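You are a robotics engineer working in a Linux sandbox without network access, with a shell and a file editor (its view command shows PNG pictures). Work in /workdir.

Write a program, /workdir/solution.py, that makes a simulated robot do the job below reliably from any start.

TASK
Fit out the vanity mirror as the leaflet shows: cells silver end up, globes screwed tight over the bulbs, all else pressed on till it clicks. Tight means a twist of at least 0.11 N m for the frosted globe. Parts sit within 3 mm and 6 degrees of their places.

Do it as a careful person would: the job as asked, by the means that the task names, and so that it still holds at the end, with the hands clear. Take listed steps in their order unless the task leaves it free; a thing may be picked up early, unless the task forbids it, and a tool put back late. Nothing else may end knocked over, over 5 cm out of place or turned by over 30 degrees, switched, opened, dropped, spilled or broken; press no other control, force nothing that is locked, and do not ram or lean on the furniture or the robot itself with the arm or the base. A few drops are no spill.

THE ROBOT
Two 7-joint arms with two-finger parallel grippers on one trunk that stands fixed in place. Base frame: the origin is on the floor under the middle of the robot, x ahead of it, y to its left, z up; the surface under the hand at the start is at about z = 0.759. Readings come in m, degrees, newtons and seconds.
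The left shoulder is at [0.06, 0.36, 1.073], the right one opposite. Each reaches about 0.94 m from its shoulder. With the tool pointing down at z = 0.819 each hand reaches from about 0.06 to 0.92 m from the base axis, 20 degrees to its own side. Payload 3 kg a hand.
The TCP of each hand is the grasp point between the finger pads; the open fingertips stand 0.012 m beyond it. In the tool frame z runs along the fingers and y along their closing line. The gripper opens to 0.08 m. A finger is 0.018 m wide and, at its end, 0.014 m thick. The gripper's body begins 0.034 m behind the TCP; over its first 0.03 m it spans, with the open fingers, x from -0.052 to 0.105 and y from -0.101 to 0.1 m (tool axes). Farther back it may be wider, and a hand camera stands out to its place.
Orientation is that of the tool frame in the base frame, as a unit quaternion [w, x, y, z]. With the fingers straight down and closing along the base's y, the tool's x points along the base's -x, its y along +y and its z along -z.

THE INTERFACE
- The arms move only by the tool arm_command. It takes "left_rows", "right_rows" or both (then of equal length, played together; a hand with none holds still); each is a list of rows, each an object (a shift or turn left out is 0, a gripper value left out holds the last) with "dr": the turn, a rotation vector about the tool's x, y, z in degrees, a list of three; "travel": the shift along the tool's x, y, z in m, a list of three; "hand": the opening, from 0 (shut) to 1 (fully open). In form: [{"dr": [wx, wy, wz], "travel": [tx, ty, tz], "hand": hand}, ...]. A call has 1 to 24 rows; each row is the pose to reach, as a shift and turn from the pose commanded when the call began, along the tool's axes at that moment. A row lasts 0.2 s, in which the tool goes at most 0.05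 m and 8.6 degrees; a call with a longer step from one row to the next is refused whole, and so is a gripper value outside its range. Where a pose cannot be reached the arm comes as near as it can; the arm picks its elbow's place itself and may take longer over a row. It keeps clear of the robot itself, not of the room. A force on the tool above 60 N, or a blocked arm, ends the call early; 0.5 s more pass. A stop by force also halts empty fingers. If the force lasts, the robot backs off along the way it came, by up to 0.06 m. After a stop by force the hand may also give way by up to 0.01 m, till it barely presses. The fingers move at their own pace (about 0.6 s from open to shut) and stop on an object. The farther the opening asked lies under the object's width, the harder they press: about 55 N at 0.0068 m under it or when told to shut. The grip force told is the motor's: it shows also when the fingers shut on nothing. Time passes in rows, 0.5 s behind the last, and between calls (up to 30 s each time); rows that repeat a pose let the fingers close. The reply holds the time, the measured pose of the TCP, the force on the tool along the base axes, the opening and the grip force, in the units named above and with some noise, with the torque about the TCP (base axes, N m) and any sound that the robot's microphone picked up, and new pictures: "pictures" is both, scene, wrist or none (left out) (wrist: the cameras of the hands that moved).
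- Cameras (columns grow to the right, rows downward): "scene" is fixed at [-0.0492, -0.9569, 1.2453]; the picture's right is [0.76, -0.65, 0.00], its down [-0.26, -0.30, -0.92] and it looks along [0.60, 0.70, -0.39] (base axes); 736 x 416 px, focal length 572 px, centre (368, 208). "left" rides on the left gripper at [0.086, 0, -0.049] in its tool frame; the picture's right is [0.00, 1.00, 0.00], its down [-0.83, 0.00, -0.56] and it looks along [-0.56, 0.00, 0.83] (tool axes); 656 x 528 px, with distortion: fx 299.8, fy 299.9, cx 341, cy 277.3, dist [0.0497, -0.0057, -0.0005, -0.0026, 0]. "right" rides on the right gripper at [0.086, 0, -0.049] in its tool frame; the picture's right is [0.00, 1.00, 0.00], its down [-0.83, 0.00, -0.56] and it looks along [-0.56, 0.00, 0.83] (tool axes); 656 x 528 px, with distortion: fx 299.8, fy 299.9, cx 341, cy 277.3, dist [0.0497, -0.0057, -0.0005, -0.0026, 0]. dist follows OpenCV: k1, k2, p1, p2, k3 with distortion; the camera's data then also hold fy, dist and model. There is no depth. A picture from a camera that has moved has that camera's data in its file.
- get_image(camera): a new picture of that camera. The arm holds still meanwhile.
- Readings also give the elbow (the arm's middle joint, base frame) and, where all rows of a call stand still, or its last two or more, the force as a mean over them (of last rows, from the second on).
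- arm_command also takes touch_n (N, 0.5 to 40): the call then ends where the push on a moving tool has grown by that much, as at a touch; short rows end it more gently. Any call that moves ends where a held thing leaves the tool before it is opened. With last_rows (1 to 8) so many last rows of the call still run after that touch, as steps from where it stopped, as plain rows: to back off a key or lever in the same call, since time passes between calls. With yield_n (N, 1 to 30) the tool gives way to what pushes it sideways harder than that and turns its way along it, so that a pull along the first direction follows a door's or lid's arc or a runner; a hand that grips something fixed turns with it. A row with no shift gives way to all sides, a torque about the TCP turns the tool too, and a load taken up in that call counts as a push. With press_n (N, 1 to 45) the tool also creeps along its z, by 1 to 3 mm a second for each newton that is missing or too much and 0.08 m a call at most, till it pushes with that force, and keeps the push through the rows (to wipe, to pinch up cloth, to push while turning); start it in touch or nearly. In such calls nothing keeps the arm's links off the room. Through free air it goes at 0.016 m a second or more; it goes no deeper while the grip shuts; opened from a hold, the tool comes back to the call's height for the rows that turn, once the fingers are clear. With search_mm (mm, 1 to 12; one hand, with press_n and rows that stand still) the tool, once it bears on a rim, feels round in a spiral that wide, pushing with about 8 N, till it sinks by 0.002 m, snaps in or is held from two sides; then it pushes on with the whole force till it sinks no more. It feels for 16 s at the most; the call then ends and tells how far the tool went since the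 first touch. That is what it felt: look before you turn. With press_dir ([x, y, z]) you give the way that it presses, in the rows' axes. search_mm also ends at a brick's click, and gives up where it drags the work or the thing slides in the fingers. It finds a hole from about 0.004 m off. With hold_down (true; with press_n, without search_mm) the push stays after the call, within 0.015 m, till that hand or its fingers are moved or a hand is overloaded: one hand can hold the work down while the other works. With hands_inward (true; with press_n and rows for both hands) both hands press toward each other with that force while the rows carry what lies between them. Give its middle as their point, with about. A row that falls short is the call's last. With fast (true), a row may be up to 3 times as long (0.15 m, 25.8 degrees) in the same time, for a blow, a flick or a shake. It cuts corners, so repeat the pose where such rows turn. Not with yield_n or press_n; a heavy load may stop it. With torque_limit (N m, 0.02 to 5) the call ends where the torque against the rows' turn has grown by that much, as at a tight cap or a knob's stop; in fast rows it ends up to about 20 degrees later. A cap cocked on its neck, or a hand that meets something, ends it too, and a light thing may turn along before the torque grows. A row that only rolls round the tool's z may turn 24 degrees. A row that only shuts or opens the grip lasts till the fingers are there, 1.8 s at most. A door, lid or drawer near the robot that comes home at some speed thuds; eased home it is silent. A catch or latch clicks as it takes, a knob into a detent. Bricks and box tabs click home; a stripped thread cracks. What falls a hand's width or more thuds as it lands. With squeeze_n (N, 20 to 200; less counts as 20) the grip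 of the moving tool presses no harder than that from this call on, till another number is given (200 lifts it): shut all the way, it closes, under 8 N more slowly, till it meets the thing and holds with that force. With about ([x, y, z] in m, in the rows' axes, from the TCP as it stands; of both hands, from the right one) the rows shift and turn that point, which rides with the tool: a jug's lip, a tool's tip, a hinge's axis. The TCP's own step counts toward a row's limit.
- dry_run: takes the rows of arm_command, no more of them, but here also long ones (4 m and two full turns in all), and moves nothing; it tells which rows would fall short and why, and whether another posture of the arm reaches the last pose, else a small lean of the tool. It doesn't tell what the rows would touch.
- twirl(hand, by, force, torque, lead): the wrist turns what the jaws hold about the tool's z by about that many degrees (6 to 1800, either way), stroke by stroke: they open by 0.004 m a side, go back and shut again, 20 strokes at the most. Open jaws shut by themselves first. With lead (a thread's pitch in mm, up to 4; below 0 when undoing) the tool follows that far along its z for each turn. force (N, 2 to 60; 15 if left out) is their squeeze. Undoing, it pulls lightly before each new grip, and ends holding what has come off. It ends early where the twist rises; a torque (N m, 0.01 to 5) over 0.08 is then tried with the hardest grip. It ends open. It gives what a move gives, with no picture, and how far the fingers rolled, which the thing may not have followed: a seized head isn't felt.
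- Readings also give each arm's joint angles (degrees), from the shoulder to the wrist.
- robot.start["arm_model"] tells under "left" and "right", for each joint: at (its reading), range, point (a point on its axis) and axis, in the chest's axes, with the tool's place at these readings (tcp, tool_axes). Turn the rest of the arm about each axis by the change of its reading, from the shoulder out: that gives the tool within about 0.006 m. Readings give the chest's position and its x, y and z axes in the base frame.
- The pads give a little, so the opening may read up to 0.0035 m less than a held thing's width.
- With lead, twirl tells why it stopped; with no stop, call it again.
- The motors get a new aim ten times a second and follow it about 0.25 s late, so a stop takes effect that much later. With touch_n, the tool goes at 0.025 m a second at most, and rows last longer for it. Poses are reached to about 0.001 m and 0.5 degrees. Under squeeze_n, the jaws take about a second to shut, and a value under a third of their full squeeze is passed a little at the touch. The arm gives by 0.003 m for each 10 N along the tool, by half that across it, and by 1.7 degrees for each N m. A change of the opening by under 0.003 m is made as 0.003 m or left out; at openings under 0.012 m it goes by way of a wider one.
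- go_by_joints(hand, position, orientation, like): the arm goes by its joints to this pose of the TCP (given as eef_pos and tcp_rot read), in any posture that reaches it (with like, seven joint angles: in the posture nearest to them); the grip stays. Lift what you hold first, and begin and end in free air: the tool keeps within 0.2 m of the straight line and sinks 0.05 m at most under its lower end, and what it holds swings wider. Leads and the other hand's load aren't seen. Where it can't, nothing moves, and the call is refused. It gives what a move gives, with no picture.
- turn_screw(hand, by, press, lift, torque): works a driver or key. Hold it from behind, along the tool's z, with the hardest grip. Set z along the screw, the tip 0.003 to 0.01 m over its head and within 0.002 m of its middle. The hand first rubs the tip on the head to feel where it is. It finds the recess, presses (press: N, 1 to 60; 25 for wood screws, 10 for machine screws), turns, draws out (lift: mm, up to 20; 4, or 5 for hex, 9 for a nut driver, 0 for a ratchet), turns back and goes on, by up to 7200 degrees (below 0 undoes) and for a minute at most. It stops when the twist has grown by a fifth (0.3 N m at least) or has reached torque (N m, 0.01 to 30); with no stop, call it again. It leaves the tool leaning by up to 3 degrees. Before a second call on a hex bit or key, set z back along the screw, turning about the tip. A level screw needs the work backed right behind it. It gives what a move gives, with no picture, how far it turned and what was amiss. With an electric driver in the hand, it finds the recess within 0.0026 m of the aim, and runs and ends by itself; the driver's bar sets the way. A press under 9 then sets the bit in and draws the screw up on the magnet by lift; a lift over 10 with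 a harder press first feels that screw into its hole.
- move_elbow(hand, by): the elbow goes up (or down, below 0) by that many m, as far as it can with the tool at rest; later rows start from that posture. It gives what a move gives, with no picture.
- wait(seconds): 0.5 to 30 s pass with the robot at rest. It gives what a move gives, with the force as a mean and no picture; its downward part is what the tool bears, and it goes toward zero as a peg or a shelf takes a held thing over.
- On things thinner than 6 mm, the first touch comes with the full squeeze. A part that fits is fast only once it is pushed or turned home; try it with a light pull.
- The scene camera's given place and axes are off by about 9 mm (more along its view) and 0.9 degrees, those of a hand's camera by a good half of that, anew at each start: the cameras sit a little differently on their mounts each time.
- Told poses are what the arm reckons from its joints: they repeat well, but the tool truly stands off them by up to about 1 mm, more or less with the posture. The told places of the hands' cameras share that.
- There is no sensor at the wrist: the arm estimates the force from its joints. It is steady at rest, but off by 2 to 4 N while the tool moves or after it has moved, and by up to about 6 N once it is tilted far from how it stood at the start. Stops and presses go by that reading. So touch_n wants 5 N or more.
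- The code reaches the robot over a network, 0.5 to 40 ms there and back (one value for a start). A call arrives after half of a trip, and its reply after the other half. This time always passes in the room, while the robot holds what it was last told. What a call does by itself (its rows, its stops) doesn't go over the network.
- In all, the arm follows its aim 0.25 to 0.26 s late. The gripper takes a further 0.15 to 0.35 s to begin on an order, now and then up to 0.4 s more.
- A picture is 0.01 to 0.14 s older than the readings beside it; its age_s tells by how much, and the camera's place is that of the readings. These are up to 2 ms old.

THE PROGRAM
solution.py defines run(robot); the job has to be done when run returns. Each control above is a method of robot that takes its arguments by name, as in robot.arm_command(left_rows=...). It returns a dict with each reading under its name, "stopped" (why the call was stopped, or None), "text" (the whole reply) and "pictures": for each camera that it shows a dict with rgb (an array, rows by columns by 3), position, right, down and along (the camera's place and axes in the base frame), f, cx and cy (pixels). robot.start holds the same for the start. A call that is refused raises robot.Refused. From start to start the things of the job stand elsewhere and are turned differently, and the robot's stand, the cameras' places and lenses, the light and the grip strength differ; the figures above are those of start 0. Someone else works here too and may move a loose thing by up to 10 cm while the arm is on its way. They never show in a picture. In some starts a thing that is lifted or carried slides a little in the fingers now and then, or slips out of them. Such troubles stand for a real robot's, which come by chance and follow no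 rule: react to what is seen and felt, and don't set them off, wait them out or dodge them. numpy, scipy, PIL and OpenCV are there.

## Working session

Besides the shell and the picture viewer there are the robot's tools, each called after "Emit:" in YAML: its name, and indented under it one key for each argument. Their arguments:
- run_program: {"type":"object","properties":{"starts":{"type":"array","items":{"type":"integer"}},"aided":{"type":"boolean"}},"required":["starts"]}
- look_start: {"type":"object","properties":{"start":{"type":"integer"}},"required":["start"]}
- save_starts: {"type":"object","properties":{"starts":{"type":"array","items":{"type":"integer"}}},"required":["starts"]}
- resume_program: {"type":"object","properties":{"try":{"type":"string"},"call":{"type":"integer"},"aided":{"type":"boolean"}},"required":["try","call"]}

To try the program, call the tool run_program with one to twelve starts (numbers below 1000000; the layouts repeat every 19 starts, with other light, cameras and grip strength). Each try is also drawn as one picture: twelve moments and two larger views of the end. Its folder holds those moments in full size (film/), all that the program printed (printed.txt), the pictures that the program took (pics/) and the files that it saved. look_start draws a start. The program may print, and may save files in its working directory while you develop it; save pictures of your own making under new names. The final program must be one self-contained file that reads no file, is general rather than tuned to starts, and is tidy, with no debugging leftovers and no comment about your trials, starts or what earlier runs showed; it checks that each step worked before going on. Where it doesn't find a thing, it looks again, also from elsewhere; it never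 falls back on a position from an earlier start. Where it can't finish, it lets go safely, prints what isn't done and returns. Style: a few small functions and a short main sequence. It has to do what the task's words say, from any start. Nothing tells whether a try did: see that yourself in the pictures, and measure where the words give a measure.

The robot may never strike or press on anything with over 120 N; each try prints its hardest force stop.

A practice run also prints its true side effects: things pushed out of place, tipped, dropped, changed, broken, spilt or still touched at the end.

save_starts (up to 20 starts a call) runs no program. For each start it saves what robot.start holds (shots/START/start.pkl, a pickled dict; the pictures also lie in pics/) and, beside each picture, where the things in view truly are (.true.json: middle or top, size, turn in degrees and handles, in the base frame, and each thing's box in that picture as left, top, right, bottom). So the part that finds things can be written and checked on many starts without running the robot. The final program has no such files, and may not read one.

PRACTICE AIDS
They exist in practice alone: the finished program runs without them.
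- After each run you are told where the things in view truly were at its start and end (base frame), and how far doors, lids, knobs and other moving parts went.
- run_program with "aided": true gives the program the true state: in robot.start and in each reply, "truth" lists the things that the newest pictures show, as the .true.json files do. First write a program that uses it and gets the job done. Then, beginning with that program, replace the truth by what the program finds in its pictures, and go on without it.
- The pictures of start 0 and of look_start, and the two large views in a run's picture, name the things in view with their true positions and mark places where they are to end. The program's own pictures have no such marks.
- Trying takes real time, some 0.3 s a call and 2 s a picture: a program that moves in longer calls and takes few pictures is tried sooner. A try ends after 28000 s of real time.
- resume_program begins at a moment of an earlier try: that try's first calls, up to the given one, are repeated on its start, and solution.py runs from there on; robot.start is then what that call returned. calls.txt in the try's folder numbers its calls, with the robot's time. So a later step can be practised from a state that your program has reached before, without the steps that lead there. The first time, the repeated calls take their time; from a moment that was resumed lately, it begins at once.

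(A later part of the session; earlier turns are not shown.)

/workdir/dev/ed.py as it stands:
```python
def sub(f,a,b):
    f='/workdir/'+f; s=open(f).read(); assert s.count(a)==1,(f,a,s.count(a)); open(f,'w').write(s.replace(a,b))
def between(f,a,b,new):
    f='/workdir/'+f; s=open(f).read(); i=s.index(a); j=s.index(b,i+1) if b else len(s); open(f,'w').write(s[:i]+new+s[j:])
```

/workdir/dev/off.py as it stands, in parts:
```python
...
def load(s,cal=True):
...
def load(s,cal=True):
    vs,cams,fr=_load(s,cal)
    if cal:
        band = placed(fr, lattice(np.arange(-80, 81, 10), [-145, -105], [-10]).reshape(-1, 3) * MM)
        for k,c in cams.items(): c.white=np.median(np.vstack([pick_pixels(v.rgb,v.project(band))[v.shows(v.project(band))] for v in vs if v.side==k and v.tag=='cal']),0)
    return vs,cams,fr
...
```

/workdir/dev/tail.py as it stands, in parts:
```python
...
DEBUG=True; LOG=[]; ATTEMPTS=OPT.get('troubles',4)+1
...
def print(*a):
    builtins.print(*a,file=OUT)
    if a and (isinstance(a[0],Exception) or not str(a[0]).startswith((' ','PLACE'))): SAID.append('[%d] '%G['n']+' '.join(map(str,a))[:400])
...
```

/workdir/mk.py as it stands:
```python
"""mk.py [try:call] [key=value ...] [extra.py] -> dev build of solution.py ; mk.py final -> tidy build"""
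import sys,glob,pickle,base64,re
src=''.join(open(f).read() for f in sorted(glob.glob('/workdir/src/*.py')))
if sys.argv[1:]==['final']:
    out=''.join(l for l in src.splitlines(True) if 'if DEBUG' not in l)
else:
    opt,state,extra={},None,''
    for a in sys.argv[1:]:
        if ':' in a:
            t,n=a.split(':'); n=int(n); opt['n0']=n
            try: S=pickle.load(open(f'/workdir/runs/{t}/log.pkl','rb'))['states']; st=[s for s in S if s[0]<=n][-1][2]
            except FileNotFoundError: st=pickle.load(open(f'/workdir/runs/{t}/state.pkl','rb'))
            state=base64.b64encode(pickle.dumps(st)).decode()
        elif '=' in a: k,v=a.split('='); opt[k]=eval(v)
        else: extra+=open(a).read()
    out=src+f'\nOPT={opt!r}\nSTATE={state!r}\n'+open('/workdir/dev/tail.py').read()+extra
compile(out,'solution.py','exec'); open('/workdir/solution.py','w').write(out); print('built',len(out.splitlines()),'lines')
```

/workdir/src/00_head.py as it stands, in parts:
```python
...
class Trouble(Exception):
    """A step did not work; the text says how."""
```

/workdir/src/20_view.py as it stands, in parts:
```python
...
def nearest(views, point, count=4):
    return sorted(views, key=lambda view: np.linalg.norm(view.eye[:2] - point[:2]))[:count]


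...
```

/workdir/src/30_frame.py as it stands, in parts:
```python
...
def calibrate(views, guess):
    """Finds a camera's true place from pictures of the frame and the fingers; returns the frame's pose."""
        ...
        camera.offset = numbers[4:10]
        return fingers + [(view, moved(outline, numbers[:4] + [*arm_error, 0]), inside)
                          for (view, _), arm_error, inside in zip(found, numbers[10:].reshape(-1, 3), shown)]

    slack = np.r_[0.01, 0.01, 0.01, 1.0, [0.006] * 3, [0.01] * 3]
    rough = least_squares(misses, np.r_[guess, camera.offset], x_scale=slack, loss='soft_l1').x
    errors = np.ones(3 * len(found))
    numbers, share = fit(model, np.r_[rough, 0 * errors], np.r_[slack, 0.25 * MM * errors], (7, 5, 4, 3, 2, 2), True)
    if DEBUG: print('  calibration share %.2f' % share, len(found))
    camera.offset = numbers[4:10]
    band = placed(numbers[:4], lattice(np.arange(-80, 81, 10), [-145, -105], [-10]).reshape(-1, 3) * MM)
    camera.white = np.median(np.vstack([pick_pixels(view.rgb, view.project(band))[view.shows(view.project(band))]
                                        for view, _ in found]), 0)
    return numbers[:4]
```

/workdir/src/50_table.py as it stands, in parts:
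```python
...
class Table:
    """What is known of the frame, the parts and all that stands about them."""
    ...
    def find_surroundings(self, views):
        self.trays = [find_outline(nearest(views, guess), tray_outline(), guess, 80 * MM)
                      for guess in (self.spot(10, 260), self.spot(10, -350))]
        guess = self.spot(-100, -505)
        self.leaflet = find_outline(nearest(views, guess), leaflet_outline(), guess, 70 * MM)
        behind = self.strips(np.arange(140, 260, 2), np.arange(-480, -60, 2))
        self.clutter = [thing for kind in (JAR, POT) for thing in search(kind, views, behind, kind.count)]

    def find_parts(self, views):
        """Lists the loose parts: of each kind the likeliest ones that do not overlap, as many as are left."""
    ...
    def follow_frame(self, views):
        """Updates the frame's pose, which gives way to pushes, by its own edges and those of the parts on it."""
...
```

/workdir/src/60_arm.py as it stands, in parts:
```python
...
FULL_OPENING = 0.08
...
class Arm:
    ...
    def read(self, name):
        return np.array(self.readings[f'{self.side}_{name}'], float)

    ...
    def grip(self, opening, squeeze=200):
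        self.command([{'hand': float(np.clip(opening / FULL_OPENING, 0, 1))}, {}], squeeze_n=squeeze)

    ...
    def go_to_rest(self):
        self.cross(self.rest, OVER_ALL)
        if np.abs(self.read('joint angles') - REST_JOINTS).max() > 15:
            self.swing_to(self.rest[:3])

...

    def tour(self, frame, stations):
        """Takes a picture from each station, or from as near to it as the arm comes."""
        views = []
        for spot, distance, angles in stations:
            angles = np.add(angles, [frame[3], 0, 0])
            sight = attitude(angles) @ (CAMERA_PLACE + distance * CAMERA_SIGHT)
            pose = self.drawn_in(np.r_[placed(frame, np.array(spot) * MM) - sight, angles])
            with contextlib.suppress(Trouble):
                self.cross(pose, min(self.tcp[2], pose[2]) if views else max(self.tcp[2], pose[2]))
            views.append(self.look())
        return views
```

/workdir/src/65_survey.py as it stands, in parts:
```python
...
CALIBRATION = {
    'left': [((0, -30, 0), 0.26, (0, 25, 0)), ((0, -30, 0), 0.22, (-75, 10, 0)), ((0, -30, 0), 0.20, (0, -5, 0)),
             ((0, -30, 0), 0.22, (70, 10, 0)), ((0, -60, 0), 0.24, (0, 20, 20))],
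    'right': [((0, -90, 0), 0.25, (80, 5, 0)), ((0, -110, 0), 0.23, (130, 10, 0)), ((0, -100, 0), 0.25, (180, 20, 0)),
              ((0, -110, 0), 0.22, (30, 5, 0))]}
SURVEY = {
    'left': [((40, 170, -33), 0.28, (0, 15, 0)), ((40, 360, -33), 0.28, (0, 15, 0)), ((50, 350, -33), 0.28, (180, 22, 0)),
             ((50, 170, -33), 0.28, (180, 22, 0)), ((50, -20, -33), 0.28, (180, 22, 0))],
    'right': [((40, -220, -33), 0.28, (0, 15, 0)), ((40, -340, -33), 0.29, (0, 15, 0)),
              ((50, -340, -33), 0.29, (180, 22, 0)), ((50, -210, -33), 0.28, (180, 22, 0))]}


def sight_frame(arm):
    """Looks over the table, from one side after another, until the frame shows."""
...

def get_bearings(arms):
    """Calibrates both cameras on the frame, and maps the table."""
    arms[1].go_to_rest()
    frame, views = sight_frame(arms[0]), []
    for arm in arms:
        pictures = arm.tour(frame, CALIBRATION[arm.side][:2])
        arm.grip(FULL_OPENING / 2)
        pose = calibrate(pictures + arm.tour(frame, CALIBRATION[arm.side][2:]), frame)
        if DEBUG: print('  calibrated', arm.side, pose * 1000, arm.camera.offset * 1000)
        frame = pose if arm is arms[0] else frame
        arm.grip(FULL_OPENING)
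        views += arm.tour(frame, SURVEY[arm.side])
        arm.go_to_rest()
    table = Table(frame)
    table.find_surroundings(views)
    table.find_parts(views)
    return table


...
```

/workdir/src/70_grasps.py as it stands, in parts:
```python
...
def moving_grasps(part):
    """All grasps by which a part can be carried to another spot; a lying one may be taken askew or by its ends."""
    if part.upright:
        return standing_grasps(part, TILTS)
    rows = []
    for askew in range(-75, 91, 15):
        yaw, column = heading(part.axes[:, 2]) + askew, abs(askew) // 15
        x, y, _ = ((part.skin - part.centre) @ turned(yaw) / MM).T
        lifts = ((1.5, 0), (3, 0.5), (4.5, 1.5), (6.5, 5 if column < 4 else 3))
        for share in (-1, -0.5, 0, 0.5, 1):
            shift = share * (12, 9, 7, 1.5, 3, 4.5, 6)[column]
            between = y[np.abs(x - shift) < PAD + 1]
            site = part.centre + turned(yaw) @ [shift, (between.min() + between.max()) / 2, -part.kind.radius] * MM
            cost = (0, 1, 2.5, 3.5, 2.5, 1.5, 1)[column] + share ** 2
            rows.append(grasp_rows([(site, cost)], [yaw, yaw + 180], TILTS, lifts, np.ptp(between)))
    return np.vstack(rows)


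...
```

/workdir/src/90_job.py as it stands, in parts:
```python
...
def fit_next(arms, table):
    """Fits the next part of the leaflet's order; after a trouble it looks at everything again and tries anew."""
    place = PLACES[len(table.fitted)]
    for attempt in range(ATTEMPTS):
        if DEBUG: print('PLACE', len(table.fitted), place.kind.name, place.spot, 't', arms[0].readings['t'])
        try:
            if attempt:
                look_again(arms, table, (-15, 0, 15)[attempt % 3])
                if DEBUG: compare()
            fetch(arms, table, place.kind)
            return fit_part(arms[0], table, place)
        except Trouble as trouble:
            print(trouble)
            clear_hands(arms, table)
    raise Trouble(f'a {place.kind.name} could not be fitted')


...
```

```bash
cd /workdir && python - <<'E'
exec(open('/workdir/dev/ed.py').read())
sub('src/30_frame.py',"""    if DEBUG: print('  calibration share %.2f' % share, len(found))
""","""    if DEBUG: print('  calibration share %.2f' % share, len(found))
    if share < 0.55:
        raise Trouble('the pictures of the frame do not agree')
""")
sub('src/60_arm.py','''    def tour(self, frame, stations):
        """Takes a picture from each station, or from as near to it as the arm comes."""''','''    def tour(self, frame, stations, turn):
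        """Takes a picture from each station, turned about its spot, or from as near to it as the arm comes."""''')
sub('src/60_arm.py',"np.add(angles, [frame[3], 0, 0])","np.add(angles, [frame[3] + turn, 0, 0])")
between('src/65_survey.py',"def get_bearings(arms):",None,'''def map_table(arms, turn):
    """Calibrates both cameras on the frame, and finds all that is on the table."""
    arms[1].go_to_rest()
    frame, views = sight_frame(arms[0]), []
    for arm in arms:
        pictures = arm.tour(frame, CALIBRATION[arm.side][:2], turn)
        arm.grip(FULL_OPENING / 2)
        pictures += arm.tour(frame, CALIBRATION[arm.side][2:], turn)
        arm.grip(FULL_OPENING)
        pose = calibrate(pictures, frame)
        if DEBUG: print('  calibrated', arm.side, pose * 1000, arm.camera.offset * 1000)
        frame = pose if arm is arms[0] else frame
        views += arm.tour(frame, SURVEY[arm.side], turn)
        arm.go_to_rest()
    table = Table(frame)
    table.find_surroundings(views)
    table.find_parts(views)
    return table


def get_bearings(arms):
    for turn in TOUR_TURNS:
        try:
            return map_table(arms, turn)
        except Trouble as trouble:
            print(trouble)
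    raise Trouble('the table could not be made out')


def look_again(arms, table, turn):
    """Finds the frame, its surroundings and the loose parts anew."""
    views = []
    for arm in arms:
        arm.grip(FULL_OPENING)
        views += arm.tour(table.frame, SURVEY[arm.side], turn)
        arm.go_to_rest()
    table.follow_frame(nearest(views, table.frame, 3))
    table.find_surroundings(views)
    table.find_parts(views)


''')
sub('src/65_survey.py',"((50, -210, -33), 0.28, (180, 22, 0))]}\n","((50, -210, -33), 0.28, (180, 22, 0))]}\nTOUR_TURNS = (0, 15, -15)\n")
sub('src/90_job.py',"(-15, 0, 15)[attempt % 3]","TOUR_TURNS[attempt % 3 - 1]")
import glob,json,collections
C=collections.Counter()
for f in glob.glob('shots/*/pics/*scene*.true.json'):
    T=json.load(open(f))
    for t in (T if isinstance(T,list) else T.get('things',T)):
        if any(k in t['name'] for k in ('globe','cover','knob','magnif','battery cell','bulb')): C[t['name'],round(t['size'][2]*1000)]+=1
print(len(glob.glob('shots/*')),sorted(C.items()))
E
grep -h "slipped\|slid\|is not where\|does not show" runs/0[12][0-9]*/log.txt | sort | uniq -c; grep -l "slipped" runs/*/log.txt
```

```text
19 [(('battery cell', 50), 38), (('battery cover', 24), 19), (('dimmer knob', 16), 7), (('frosted globe', 39), 114), (('magnifying mirror', 16), 1), (('small bulb', 31), 106)]
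      1 slid bulb
      1 slid cell
      1 slid cover
      2 slid globe
      1 slid knob
      1 slid magnifying mirror
      6 the bulb is not where it was seen
      3 the bulb slipped out of the fingers
      2 the globe is not where it was seen
runs/022_start43/log.txt
runs/022_start46/log.txt
runs/027_start45/log.txt
```

```bash
cd /workdir && python - <<'E'
import glob,json,collections
C=collections.Counter()
for d in glob.glob('shots/*'):
    seen={}
    for f in glob.glob(d+'/pics/*.true.json'):
        T=json.load(open(f))
        for t in (T if isinstance(T,list) else T.get('things',T)):
            c=t.get('centre') or t.get('middle')
            if c: seen[t['name'],tuple(c)]=c
    fz=[c[2] for (n,_),c in seen.items() if 'mirror frame' in n]
    for (n,_),c in seen.items():
        if any(k in n for k in ('globe','cover','dimmer','magnif','battery cell','bulb')): C[n,round((c[2]-fz[0])*1000)+20]+=1
print(sorted(C.items()))
E
for r in 022_start43 022_start46 027_start45; do echo == $r; grep -B6 -A5 "slipped" runs/$r/log.txt | cut -c1-260; done; grep -h "^slid" -B3 runs/02*/log.txt | cut -c1-200; grep -c "^slid" runs/02*/log.txt | grep -v ":0"
```

```text
[(('battery cell', 25), 1), (('battery cell', 30), 27), (('battery cell', 31), 10), (('battery cover', 17), 19), (('dimmer knob', 13), 7), (('frosted globe', 19), 2), (('frosted globe', 20), 5), (('frosted globe', 24), 28), (('frosted globe', 25), 79), (('magnifying mirror', 13), 1), (('small bulb', 6), 25), (('small bulb', 7), 25), (('small bulb', 11), 23), (('small bulb', 12), 31), (('small bulb', 21), 2)]
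== 022_start43
PLACE 9 bulb (-69, 0) t 944.8
 move left bulb lying [ 68.7 361.6 -21.4] worth -1.2 carry
    [535] mark
  pick left bulb shift [ 0.9 -0.6 -0. ] turn -1.9 merit 0.84 grasp [ 0.9 30.   0.  32.5 12.  -1.2] lift 6.5
   short 0.7
    [547] ['stopped in row 2 (left hand): the held thing left the tool; the commanded pose is now the measured one']
the bulb slipped out of the fingers
  LOOSE [('glo', 0.99, 27, -274), ('glo', 0.93, -17, 356), ('glo', 0.86, -15, 276), ('glo', 0.86, 27, -354), ('glo', 0.85, 27, -434), ('glo', 0.75, -72, 225), ('bul', 0.72, -38, -259), ('bul', 0.71, 55, 363)]
PLACE 9 bulb (-69, 0) t 1045.2
 move left bulb lying [ 55.  362.9 -21.8] worth 2.7 carry
    [579] mark
  pick left bulb shift [ 0.6 -0.  -1.2] turn 0.8 merit 0.92 grasp [373.9   0.    0.   15.4   7.    2.7] lift 2.0
== 022_start46
 move left bulb lying [-66.6 241.2 -21.7] worth 0.8 carry
    [509] mark
  pick left bulb shift [-0.  -0.1  0.1] turn -0.0 merit 0.86 grasp [ 9.4 15.   0.  32.5 12.   0.8] lift 4.1
   short 1.0
    [521] ['heard: thud', 'stopped in row 24 (left hand): the held thing left the tool; the commanded pose is now the measured one']
the left arm was stopped: stopped in row 24 (left hand): the held thing left the tool; the commanded pose is now the measured one
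the bulb slipped out of the fingers
  LOOSE [('glo', 0.9, -51, -282), ('glo', 0.88, 2, 191), ('glo', 0.88, 4, 271), ('glo', 0.87, -5, -420), ('glo', 0.87, -61, -367), ('glo', 0.86, -13, 420), ('bul', 0.78, 66, -203), ('bul', 0.77, 76, -330), ('bul', 0.59, 63, -324)]
PLACE 8 bulb (-69, 78) t 1013.8
 move right bulb lying [  65.8 -202.8  -26.5] worth 2.2 carry
    [555] mark
  pick right bulb shift [ 0.  -0.5  0.8] turn -1.3 merit 0.65 grasp [ 94.5 -15.    0.   32.5  12.    2.2] lift 1.3
== 027_start45
 move left bulb lying [-24.1 151.  -21. ] worth 1.3 carry
    [505] mark
  pick left bulb shift [-0.  -0.  -0.6] turn 0.1 merit 0.91 grasp [88.1 15.   0.  32.5 12.   1.3] lift 3.5
   short 0.2
    [523] ['stopped in row 14 (left hand): the held thing left the tool; the commanded pose is now the measured one']
the left arm was stopped: stopped in row 14 (left hand): the held thing left the tool; the commanded pose is now the measured one
the bulb slipped out of the fingers
PLACE 8 bulb (-69, 78) t 944.7
  LOOSE [('glo', 0.96, 9, -258), ('glo', 0.95, 14, -418), ('glo', 0.92, 12, -338), ('glo', 0.9, -2, 265), ('glo', 0.9, 10, 186), ('glo', 0.88, -13, 345), ('bul', 0.84, 52, -317), ('bul', 0.75, -69, 318), ('bul', 0.73, 76, 249)]
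 move right bulb lying [  52.2 -317.3  -21.6] worth 4.5 carry
    [555] mark
  pick right bulb shift [-0.1  0.2 -0.1] turn 0.7 merit 0.82 grasp [85.2  0.   0.  12.9 12.   4.5] lift 2.3
  pick left globe shift [-0.3  0.1  0.3] turn 0.0 merit 0.89 grasp [330.    0.    0.   37.8  12.    5.5] lift 11.6
   short 0.9
  in hand [-0.   0.   4.4] [ 0.4 -0. ] merit 0.91
slid globe
--
  in hand [-0.9  0.1  1.4] [ 0.8 -0.4] merit 0.82
  aim yaw -30 [595.1 199.1 784.5] -10.19 share 0.77
  in hand [-0.9  0.   1.7] [ 0.9 -0.4] merit 0.79
slid cell
--
  pick left knob shift [ 0.2 -0.8 -1. ] turn 0.0 merit 0.61 grasp [350.    0.    0.   24.    7.    3.4] lift 3.4
   short 0.3
  in hand [ 0.7 -0.1 -2.1] [1.6 0. ] merit 0.83
slid knob
--
   short 0.4
  hand over [-25.  52.  62. 122.  -8.  10. -66.] [  56.   14.  -40.  129.   74.   54. -127.] [ 0.2 -0.9 -0.8] [-0.  0. -1.] 0.6631016042780749
  in hand [-0.3 -0.2  1.7] [1.6 0.1] merit 0.78
slid bulb
--
  in hand [ 0.4 -0.  -1.6] [-0.7  0.1] merit 0.88
  aim yaw 1 [566.3 327.  799.5] 0.80 share 0.72
  in hand [ 0.8 -0.1 -1.7] [-0.8 -0. ] merit 0.94
slid cover
--
  pick left globe shift [-0.7  0.1 -1. ] turn 0.0 merit 0.89 grasp [270.    0.    0.   37.8  12.    5.4] lift 12.6
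   short 0.6
  in hand [-0.1 -0.2  3.8] [0.5 0.1] merit 0.97
slid globe
--
  pick left magnifying mirror shift [-0.1  0.4  0.4] turn -0.0 merit 0.82 grasp [340.    0.    0.   48.   12.    5.3] lift 3.8
   short 0.3
  in hand [-0.8  0.1  3.7] [ 1.8 -0.3] merit 0.75
slid magnifying mirror
runs/022_start46/log.txt:1
runs/022_start48/log.txt:3
runs/027_start45/log.txt:2
runs/027_start50/log.txt:1
```

```bash
cd /workdir && python - <<'E'
import glob,re
for f in sorted(glob.glob('runs/0[12]*/log.txt')):
    L=open(f).read().split('\n')
    for i,l in enumerate(L):
        if l.startswith(' move') and 'carry' in l and 'lying' in l:
            blk=[]
            for m in L[i+1:]:
                if m.startswith((' move','PLACE')): break
                blk.append(m)
            p=[m for m in blk if 'pick' in m]
            if p: print(f[5:16],l[6:11],p[0][p[0].index('grasp'):], [m.strip() for m in blk if 'short' in m],'SLIP' if any('slipped' in m for m in blk) else '', [m for m in blk if m and not m.startswith(' ') and 'slipped' not in m][:1])
E
```

```text
021_start41 right grasp [ 9.5 30.   0.  31.8  4.  -4. ] lift 3.9 []  []
021_start41 right grasp [68.8 30.   0.  12.9  7.  -3.5] lift 5.7 ['short 0.7']  []
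022_start40 left  grasp [354.2   0.    0.   31.   12.    4.4] lift 1.5 ['short 0.4']  []
022_start40 right grasp [361.5   0.    0.   31.   12.    3.2] lift 1.7 ['short 1.0']  []
022_start40 left  grasp [245.7 -15.    0.   12.9   4.    2.6] lift 3.4 ['short 0.7']  []
022_start40 left  grasp [-95.1  15.    0.   31.8  12.    1.4] lift 1.0 ['short 0.6']  []
022_start40 right grasp [47.3 15.   0.  12.9  4.   2.2] lift 3.2 ['short 0.5']  ['the fingers did not shut on the bulb']
022_start40 left  grasp [-22.5 -15.    0.   31.   12.    2.6] lift 1.9 ['short 0.8']  []
022_start40 left  grasp [-45.4 -15.    0.   12.9   7.    2. ] lift 2.9 ['short 0.9']  []
022_start41 left  grasp [-99.4   0.    0.   32.5  12.    3.8] lift 0.5 ['short 0.9']  []
022_start41 left  grasp [290.6   0.    0.   31.   12.    0.7] lift 6.5 ['short 0.9']  []
022_start41 left  grasp [32.2 15.   0.  12.9  4.   0.4] lift 4.0 ['short 1.0']  []
022_start41 left  grasp [ 0.5  0.   0.  32.5 12.  -0.2] lift 6.3 ['short 0.4']  []
022_start41 right grasp [-6.3 30.   0.  32.5  4.  -6.9] lift 3.8 ['short 0.2']  ['the fingers did not shut on the bulb']
022_start43 left  grasp [264.5   0.    0.   12.9  12.    5.1] lift 1.1 ['short 0.9']  []
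022_start43 left  grasp [369.3   0.    0.   31.   12.    4.4] lift 1.4 ['short 0.4']  []
022_start43 right grasp [90.5 30.   0.  12.9 12.   4.1] lift 0.9 ['short 0.8']  []
022_start43 left  grasp [ 1.6 15.   0.  32.5 12.   1.9] lift 3.7 ['short 3.0']  ['the hand met something on its way to the bulb']
022_start43 left  grasp [-87.    0.    0.   31.   12.    0.6] lift 7.1 ['short 0.6']  []
022_start43 left  grasp [ 0.9 30.   0.  32.5 12.  -1.2] lift 6.5 ['short 0.7'] SLIP []
022_start43 left  grasp [373.9   0.    0.   15.4   7.    2.7] lift 2.0 ['short 0.1']  []
022_start43 right grasp [361.8 -15.    0.   31.   12.   -1.7] lift 6.1 ['short 0.9']  []
022_start44 left  grasp [-87.8   0.    0.   31.   12.    2.7] lift 0.2 ['short 0.5']  []
022_start44 right grasp [-6.5 15.   0.  32.5 12.   1.9] lift 1.0 ['short 0.3']  []
022_start44 left  grasp [-7.2  0.   0.  31.8  7.   1.6] lift 1.0 ['short 0.6']  []
022_start44 right grasp [11.6 15.   0.  32.5 12.  -0.2] lift 3.8 ['short 0.7']  []
022_start44 right grasp [78.7  0.   0.  12.9 12.   5.5] lift 0.9 ['short 0.5']  []
022_start44 left  grasp [323.3   0.    0.   12.9  12.   -1. ] lift 5.9 ['short 0.3']  []
022_start44 right grasp [121.6  42.    0.   31.   12.   -1.9] lift 6.3 ['short 0.5']  []
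022_start46 left  grasp [-7.2  0.   0.  31.  12.   4.2] lift 1.2 ['short 0.5']  []
022_start46 left  grasp [-3.5  0.   0.  32.5 12.   4. ] lift 1.4 ['short 0.7']  []
022_start46 left  grasp [276.3   0.    0.   31.   12.    3.6] lift 0.8 ['short 0.7']  []
022_start46 left  grasp [357.5   0.    0.   31.   12.    2.5] lift 0.7 []  []
022_start46 left  grasp [ 9.4 15.   0.  32.5 12.   0.8] lift 4.1 ['short 1.0'] SLIP ['the left arm was stopped: stopped in row 24 (left hand): the held thing left the tool; the commanded pose is now the measured one']
022_start46 right grasp [ 94.5 -15.    0.   32.5  12.    2.2] lift 1.3 ['short 0.3']  []
022_start46 left  grasp [345.6 -15.    0.   32.5  12.    2. ] lift 1.1 []  []
022_start46 left  grasp [358.2   0.    0.   31.   12.    2.5] lift 1.0 []  []
022_start46 right grasp [12.8  0.   0.  31.  12.   4.3] lift 1.4 ['short 0.8']  []
022_start46 left  grasp [375.5   0.    0.   31.   12.    4.1] lift 1.4 ['short 0.5']  []
022_start47 right grasp [29.9  0.   0.  12.9 12.   4.9] lift 2.3 ['short 0.5']  []
022_start47 left  grasp [324.7   0.    0.   12.9  12.    5. ] lift 1.7 ['short 0.4']  []
022_start47 left  grasp [15.   0.   0.  31.  12.   4.4] lift 1.0 []  []
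022_start47 right grasp [-4.4  0.   0.  31.  12.   4.2] lift 0.9 ['short 0.7']  []
022_start47 left  grasp [ 4.7  0.   0.  31.  12.   4.5] lift 1.0 ['short 0.6']  []
022_start47 right grasp [ 8.9  0.   0.  32.5 12.   3.7] lift 0.5 ['short 8.6']  ['the hand met something on its way to the bulb']
022_start47 right grasp [12.1  0.   0.  32.5 12.   2.8] lift 1.7 []  []
022_start47 left  grasp [296.7  15.    0.   12.9   4.    1.9] lift 3.2 ['short 0.5']  []
022_start47 right grasp [ 0.5 15.   0.  32.5 12.   0.2] lift 4.4 ['short 0.4']  []
022_start47 left  grasp [-22.5   0.    0.   31.   12.   -1.3] lift 6.4 []  []
022_start47 left  grasp [57.2  0.   0.  12.9  4.   2.9] lift 1.4 []  []
022_start47 left  grasp [52.  30.   0.  15.4  7.   0.2] lift 4.3 []  []
022_start47 left  grasp [49.5 42.   0.  12.9  4.  -0.5] lift 3.7 ['short 0.6']  []
022_start48 left  grasp [37.4  0.   0.  12.9 12.   4.8] lift 1.7 ['short 0.3']  []
022_start48 left  grasp [-22.    0.    0.   12.9   7.    4.5] lift 2.6 ['short 0.9']  []
022_start48 right grasp [ 6.8  0.   0.  32.5 12.   3.5] lift 1.3 ['short 0.8']  []
022_start48 right grasp [120.7  42.    0.   12.9   4.    1.2] lift 1.1 ['short 0.8']  []
022_start48 right grasp [-5.8  0.   0.  29.  12.   1.2] lift 1.6 ['short 0.6']  []
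022_start48 left  grasp [17.9 15.   0.  21.2 12.  -0.4] lift 4.6 ['short 1.0']  []
027_start41 left  grasp [-98.4   0.    0.   32.5  12.    3.6] lift 0.8 ['short 0.1']  []
027_start41 left  grasp [289.6   0.    0.   31.   12.    0.5] lift 6.1 ['short 0.3']  []
027_start41 left  grasp [ 0.6  0.   0.  32.5 12.  -0.2] lift 6.3 ['short 0.4']  []
027_start41 left  grasp [17.3 15.   0.  16.   4.  -0.2] lift 3.6 ['short 0.1']  []
027_start41 right grasp [-6.2 30.   0.  32.5 12.  -5.4] lift 5.3 ['short 0.3']  ['the fingers did not shut on the bulb']
027_start41 right grasp [-1.7 30.   0.  31.8 12.  -4. ] lift 3.7 ['short 0.5']  ['the fingers did not shut on the bulb']
027_start41 right grasp [56.2 42.   0.  16.  12.  -6.2] lift 5.8 ['short 0.4']  []
027_start41 left  grasp [-92.3   0.    0.   12.9  12.    5.5] lift 1.5 ['short 1.3']  []
027_start45 right grasp [23.5  0.   0.  12.9 12.   4.4] lift 2.1 ['short 0.4']  []
027_start45 left  grasp [246.9 -15.    0.   12.9   7.    4. ] lift 2.3 ['short 0.5']  []
027_start45 left  grasp [-0.1  0.   0.  31.8 12.   2.3] lift 1.8 ['short 0.3']  []
027_start45 left  grasp [88.1 15.   0.  32.5 12.   1.3] lift 3.5 ['short 0.2'] SLIP ['the left arm was stopped: stopped in row 14 (left hand): the held thing left the tool; the commanded pose is now the measured one']
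027_start45 right grasp [85.2  0.   0.  12.9 12.   4.5] lift 2.3 ['short 1.0']  []
027_start45 left  grasp [ 1.6  0.   0.  19.6 12.  -1.2] lift 1.2 ['short 0.8']  []
027_start45 left  grasp [31.4 15.   0.  32.5 12.  -1.2] lift 6.7 ['short 0.2']  []
027_start49 left  grasp [-1.1  0.   0.  31.  12.   4.1] lift 0.6 ['short 0.2']  []
027_start49 right grasp [-4.1  0.   0.  31.  12.   3.9] lift 0.3 ['short 0.2']  []
027_start49 left  grasp [319.1  15.    0.   12.9   4.    3.2] lift 2.1 ['short 0.8']  []
027_start49 left  grasp [257.4   0.    0.   31.8  12.    2.7] lift 2.0 ['short 0.7']  []
027_start49 left  grasp [269.2   0.    0.   31.   12.    0.9] lift 7.1 ['short 0.7', 'the left arm was stopped: it fell short']  ['the left arm was stopped: it fell short']
027_start49 right grasp [68.4 15.   0.  31.   4.   0.1] lift 3.9 ['short 0.6']  []
027_start50 left  grasp [-0.1  0.   0.  31.  12.   2.8] lift 1.0 ['short 0.2']  []
027_start50 left  grasp [-90.6   0.    0.   32.5  12.    2.7] lift 1.8 ['short 0.5']  []
027_start50 right grasp [-14.9   0.    0.   32.5   7.    2.2] lift 1.2 ['short 0.5']  []
027_start50 right grasp [-59.8  30.    0.   16.    4.   -1.3] lift 3.5 ['short 0.6']  []
027_start50 left  grasp [346.2   0.    0.   31.    2.5  -2.7] lift 4.3 ['short 0.6']  []
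027_start50 right grasp [33.  30.   0.  12.9 12.  -3.5] lift 5.9 ['short 0.7']  []
027_start51 right grasp [-4.9  0.   0.  32.5 12.   3.7] lift 1.3 ['short 0.3']  []
027_start51 left  grasp [-4.7  0.   0.  32.5 12.   2.9] lift 1.6 ['short 0.2']  []
027_start51 left  grasp [357.6   0.    0.   31.   12.    2.8] lift 2.1 ['short 0.4']  []
027_start51 right grasp [  4.  -15.    0.   31.8  12.    1.1] lift 1.0 ['short 0.4']  []
027_start51 right grasp [ 1.   0.   0.  12.9 12.   4.6] lift 1.3 ['short 0.9']  []
027_start51 left  grasp [245.   30.    0.   14.1   4.    0.8] lift 0.6 ['short 0.8']  []
027_start52 right grasp [75.   0.   0.  12.9 12.   5.1] lift 1.6 ['short 1.2']  []
027_start52 left  grasp [ 2.6  0.   0.  31.  12.   4.4] lift 1.9 ['short 0.8']  []
027_start52 left  grasp [254.3   0.    0.   12.9   4.    3.8] lift 1.6 ['short 0.6']  []
027_start52 left  grasp [-67.2  15.    0.   12.9   4.    2.1] lift 2.9 ['short 0.3']  []
027_start52 left  grasp [-18.2  15.    0.   31.   12.    1. ] lift 4.7 ['short 0.8']  []
027_start53 left  grasp [-73.2 -15.    0.   12.9   4.    3.2] lift 1.4 []  []
027_start53 left  grasp [294.3 -15.    0.   12.9   7.    3. ] lift 2.4 ['short 0.8']  []
027_start53 left  grasp [-72.8 -15.    0.   12.9   7.    2.8] lift 2.7 []  []
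027_start53 left  grasp [-69.3 -15.    0.   12.9   7.    3.4] lift 1.9 ['short 0.5']  []
027_start53 left  grasp [ 1.9  0.   0.  31.8 12.   2.2] lift 1.0 ['short 0.6']  []
027_start53 left  grasp [-88.8 -15.    0.   32.5  12.    1.8] lift 1.5 ['short 0.5']  []
027_start53 left  grasp [258.8  15.    0.   32.5  12.    1. ] lift 4.3 ['short 0.6']  []
027_start54 right grasp [12.6  0.   0.  12.9 12.   5.3] lift -2.7 ['short 1.4']  []
027_start54 left  grasp [48.3  0.   0.  12.9 12.   4.1] lift 0.9 ['short 0.2']  []
027_start54 left  grasp [-87.3  15.    0.   31.   12.    1.8] lift 1.4 ['short 0.2']  []
027_start54 left  grasp [-78.3 -15.    0.   15.5   7.    2.7] lift 0.3 ['short 0.2']  []
027_start54 left  grasp [356.2   0.    0.   12.9  12.   -0.4] lift 6.7 ['short 0.4']  []
027_start54 left  grasp [-65.8   0.    0.   12.9  12.   -0.1] lift 6.7 ['short 0.8']  []
```

```bash
cd /workdir && python - <<'E'
exec(open('/workdir/dev/ed.py').read())
sub('src/70_grasps.py',"lifts = ((1.5, 0), (3, 0.5), (4.5, 1.5), (6.5, 5 if column < 4 else 3))","lifts = ((1.5, 0), (3, 0.5), (4.5, 3.5 if column in (4, 5) else 1.5), (6.5, 3 if column == 6 else 5))")
E
python mk.py troubles=9
```

```text
built 1633 lines
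```

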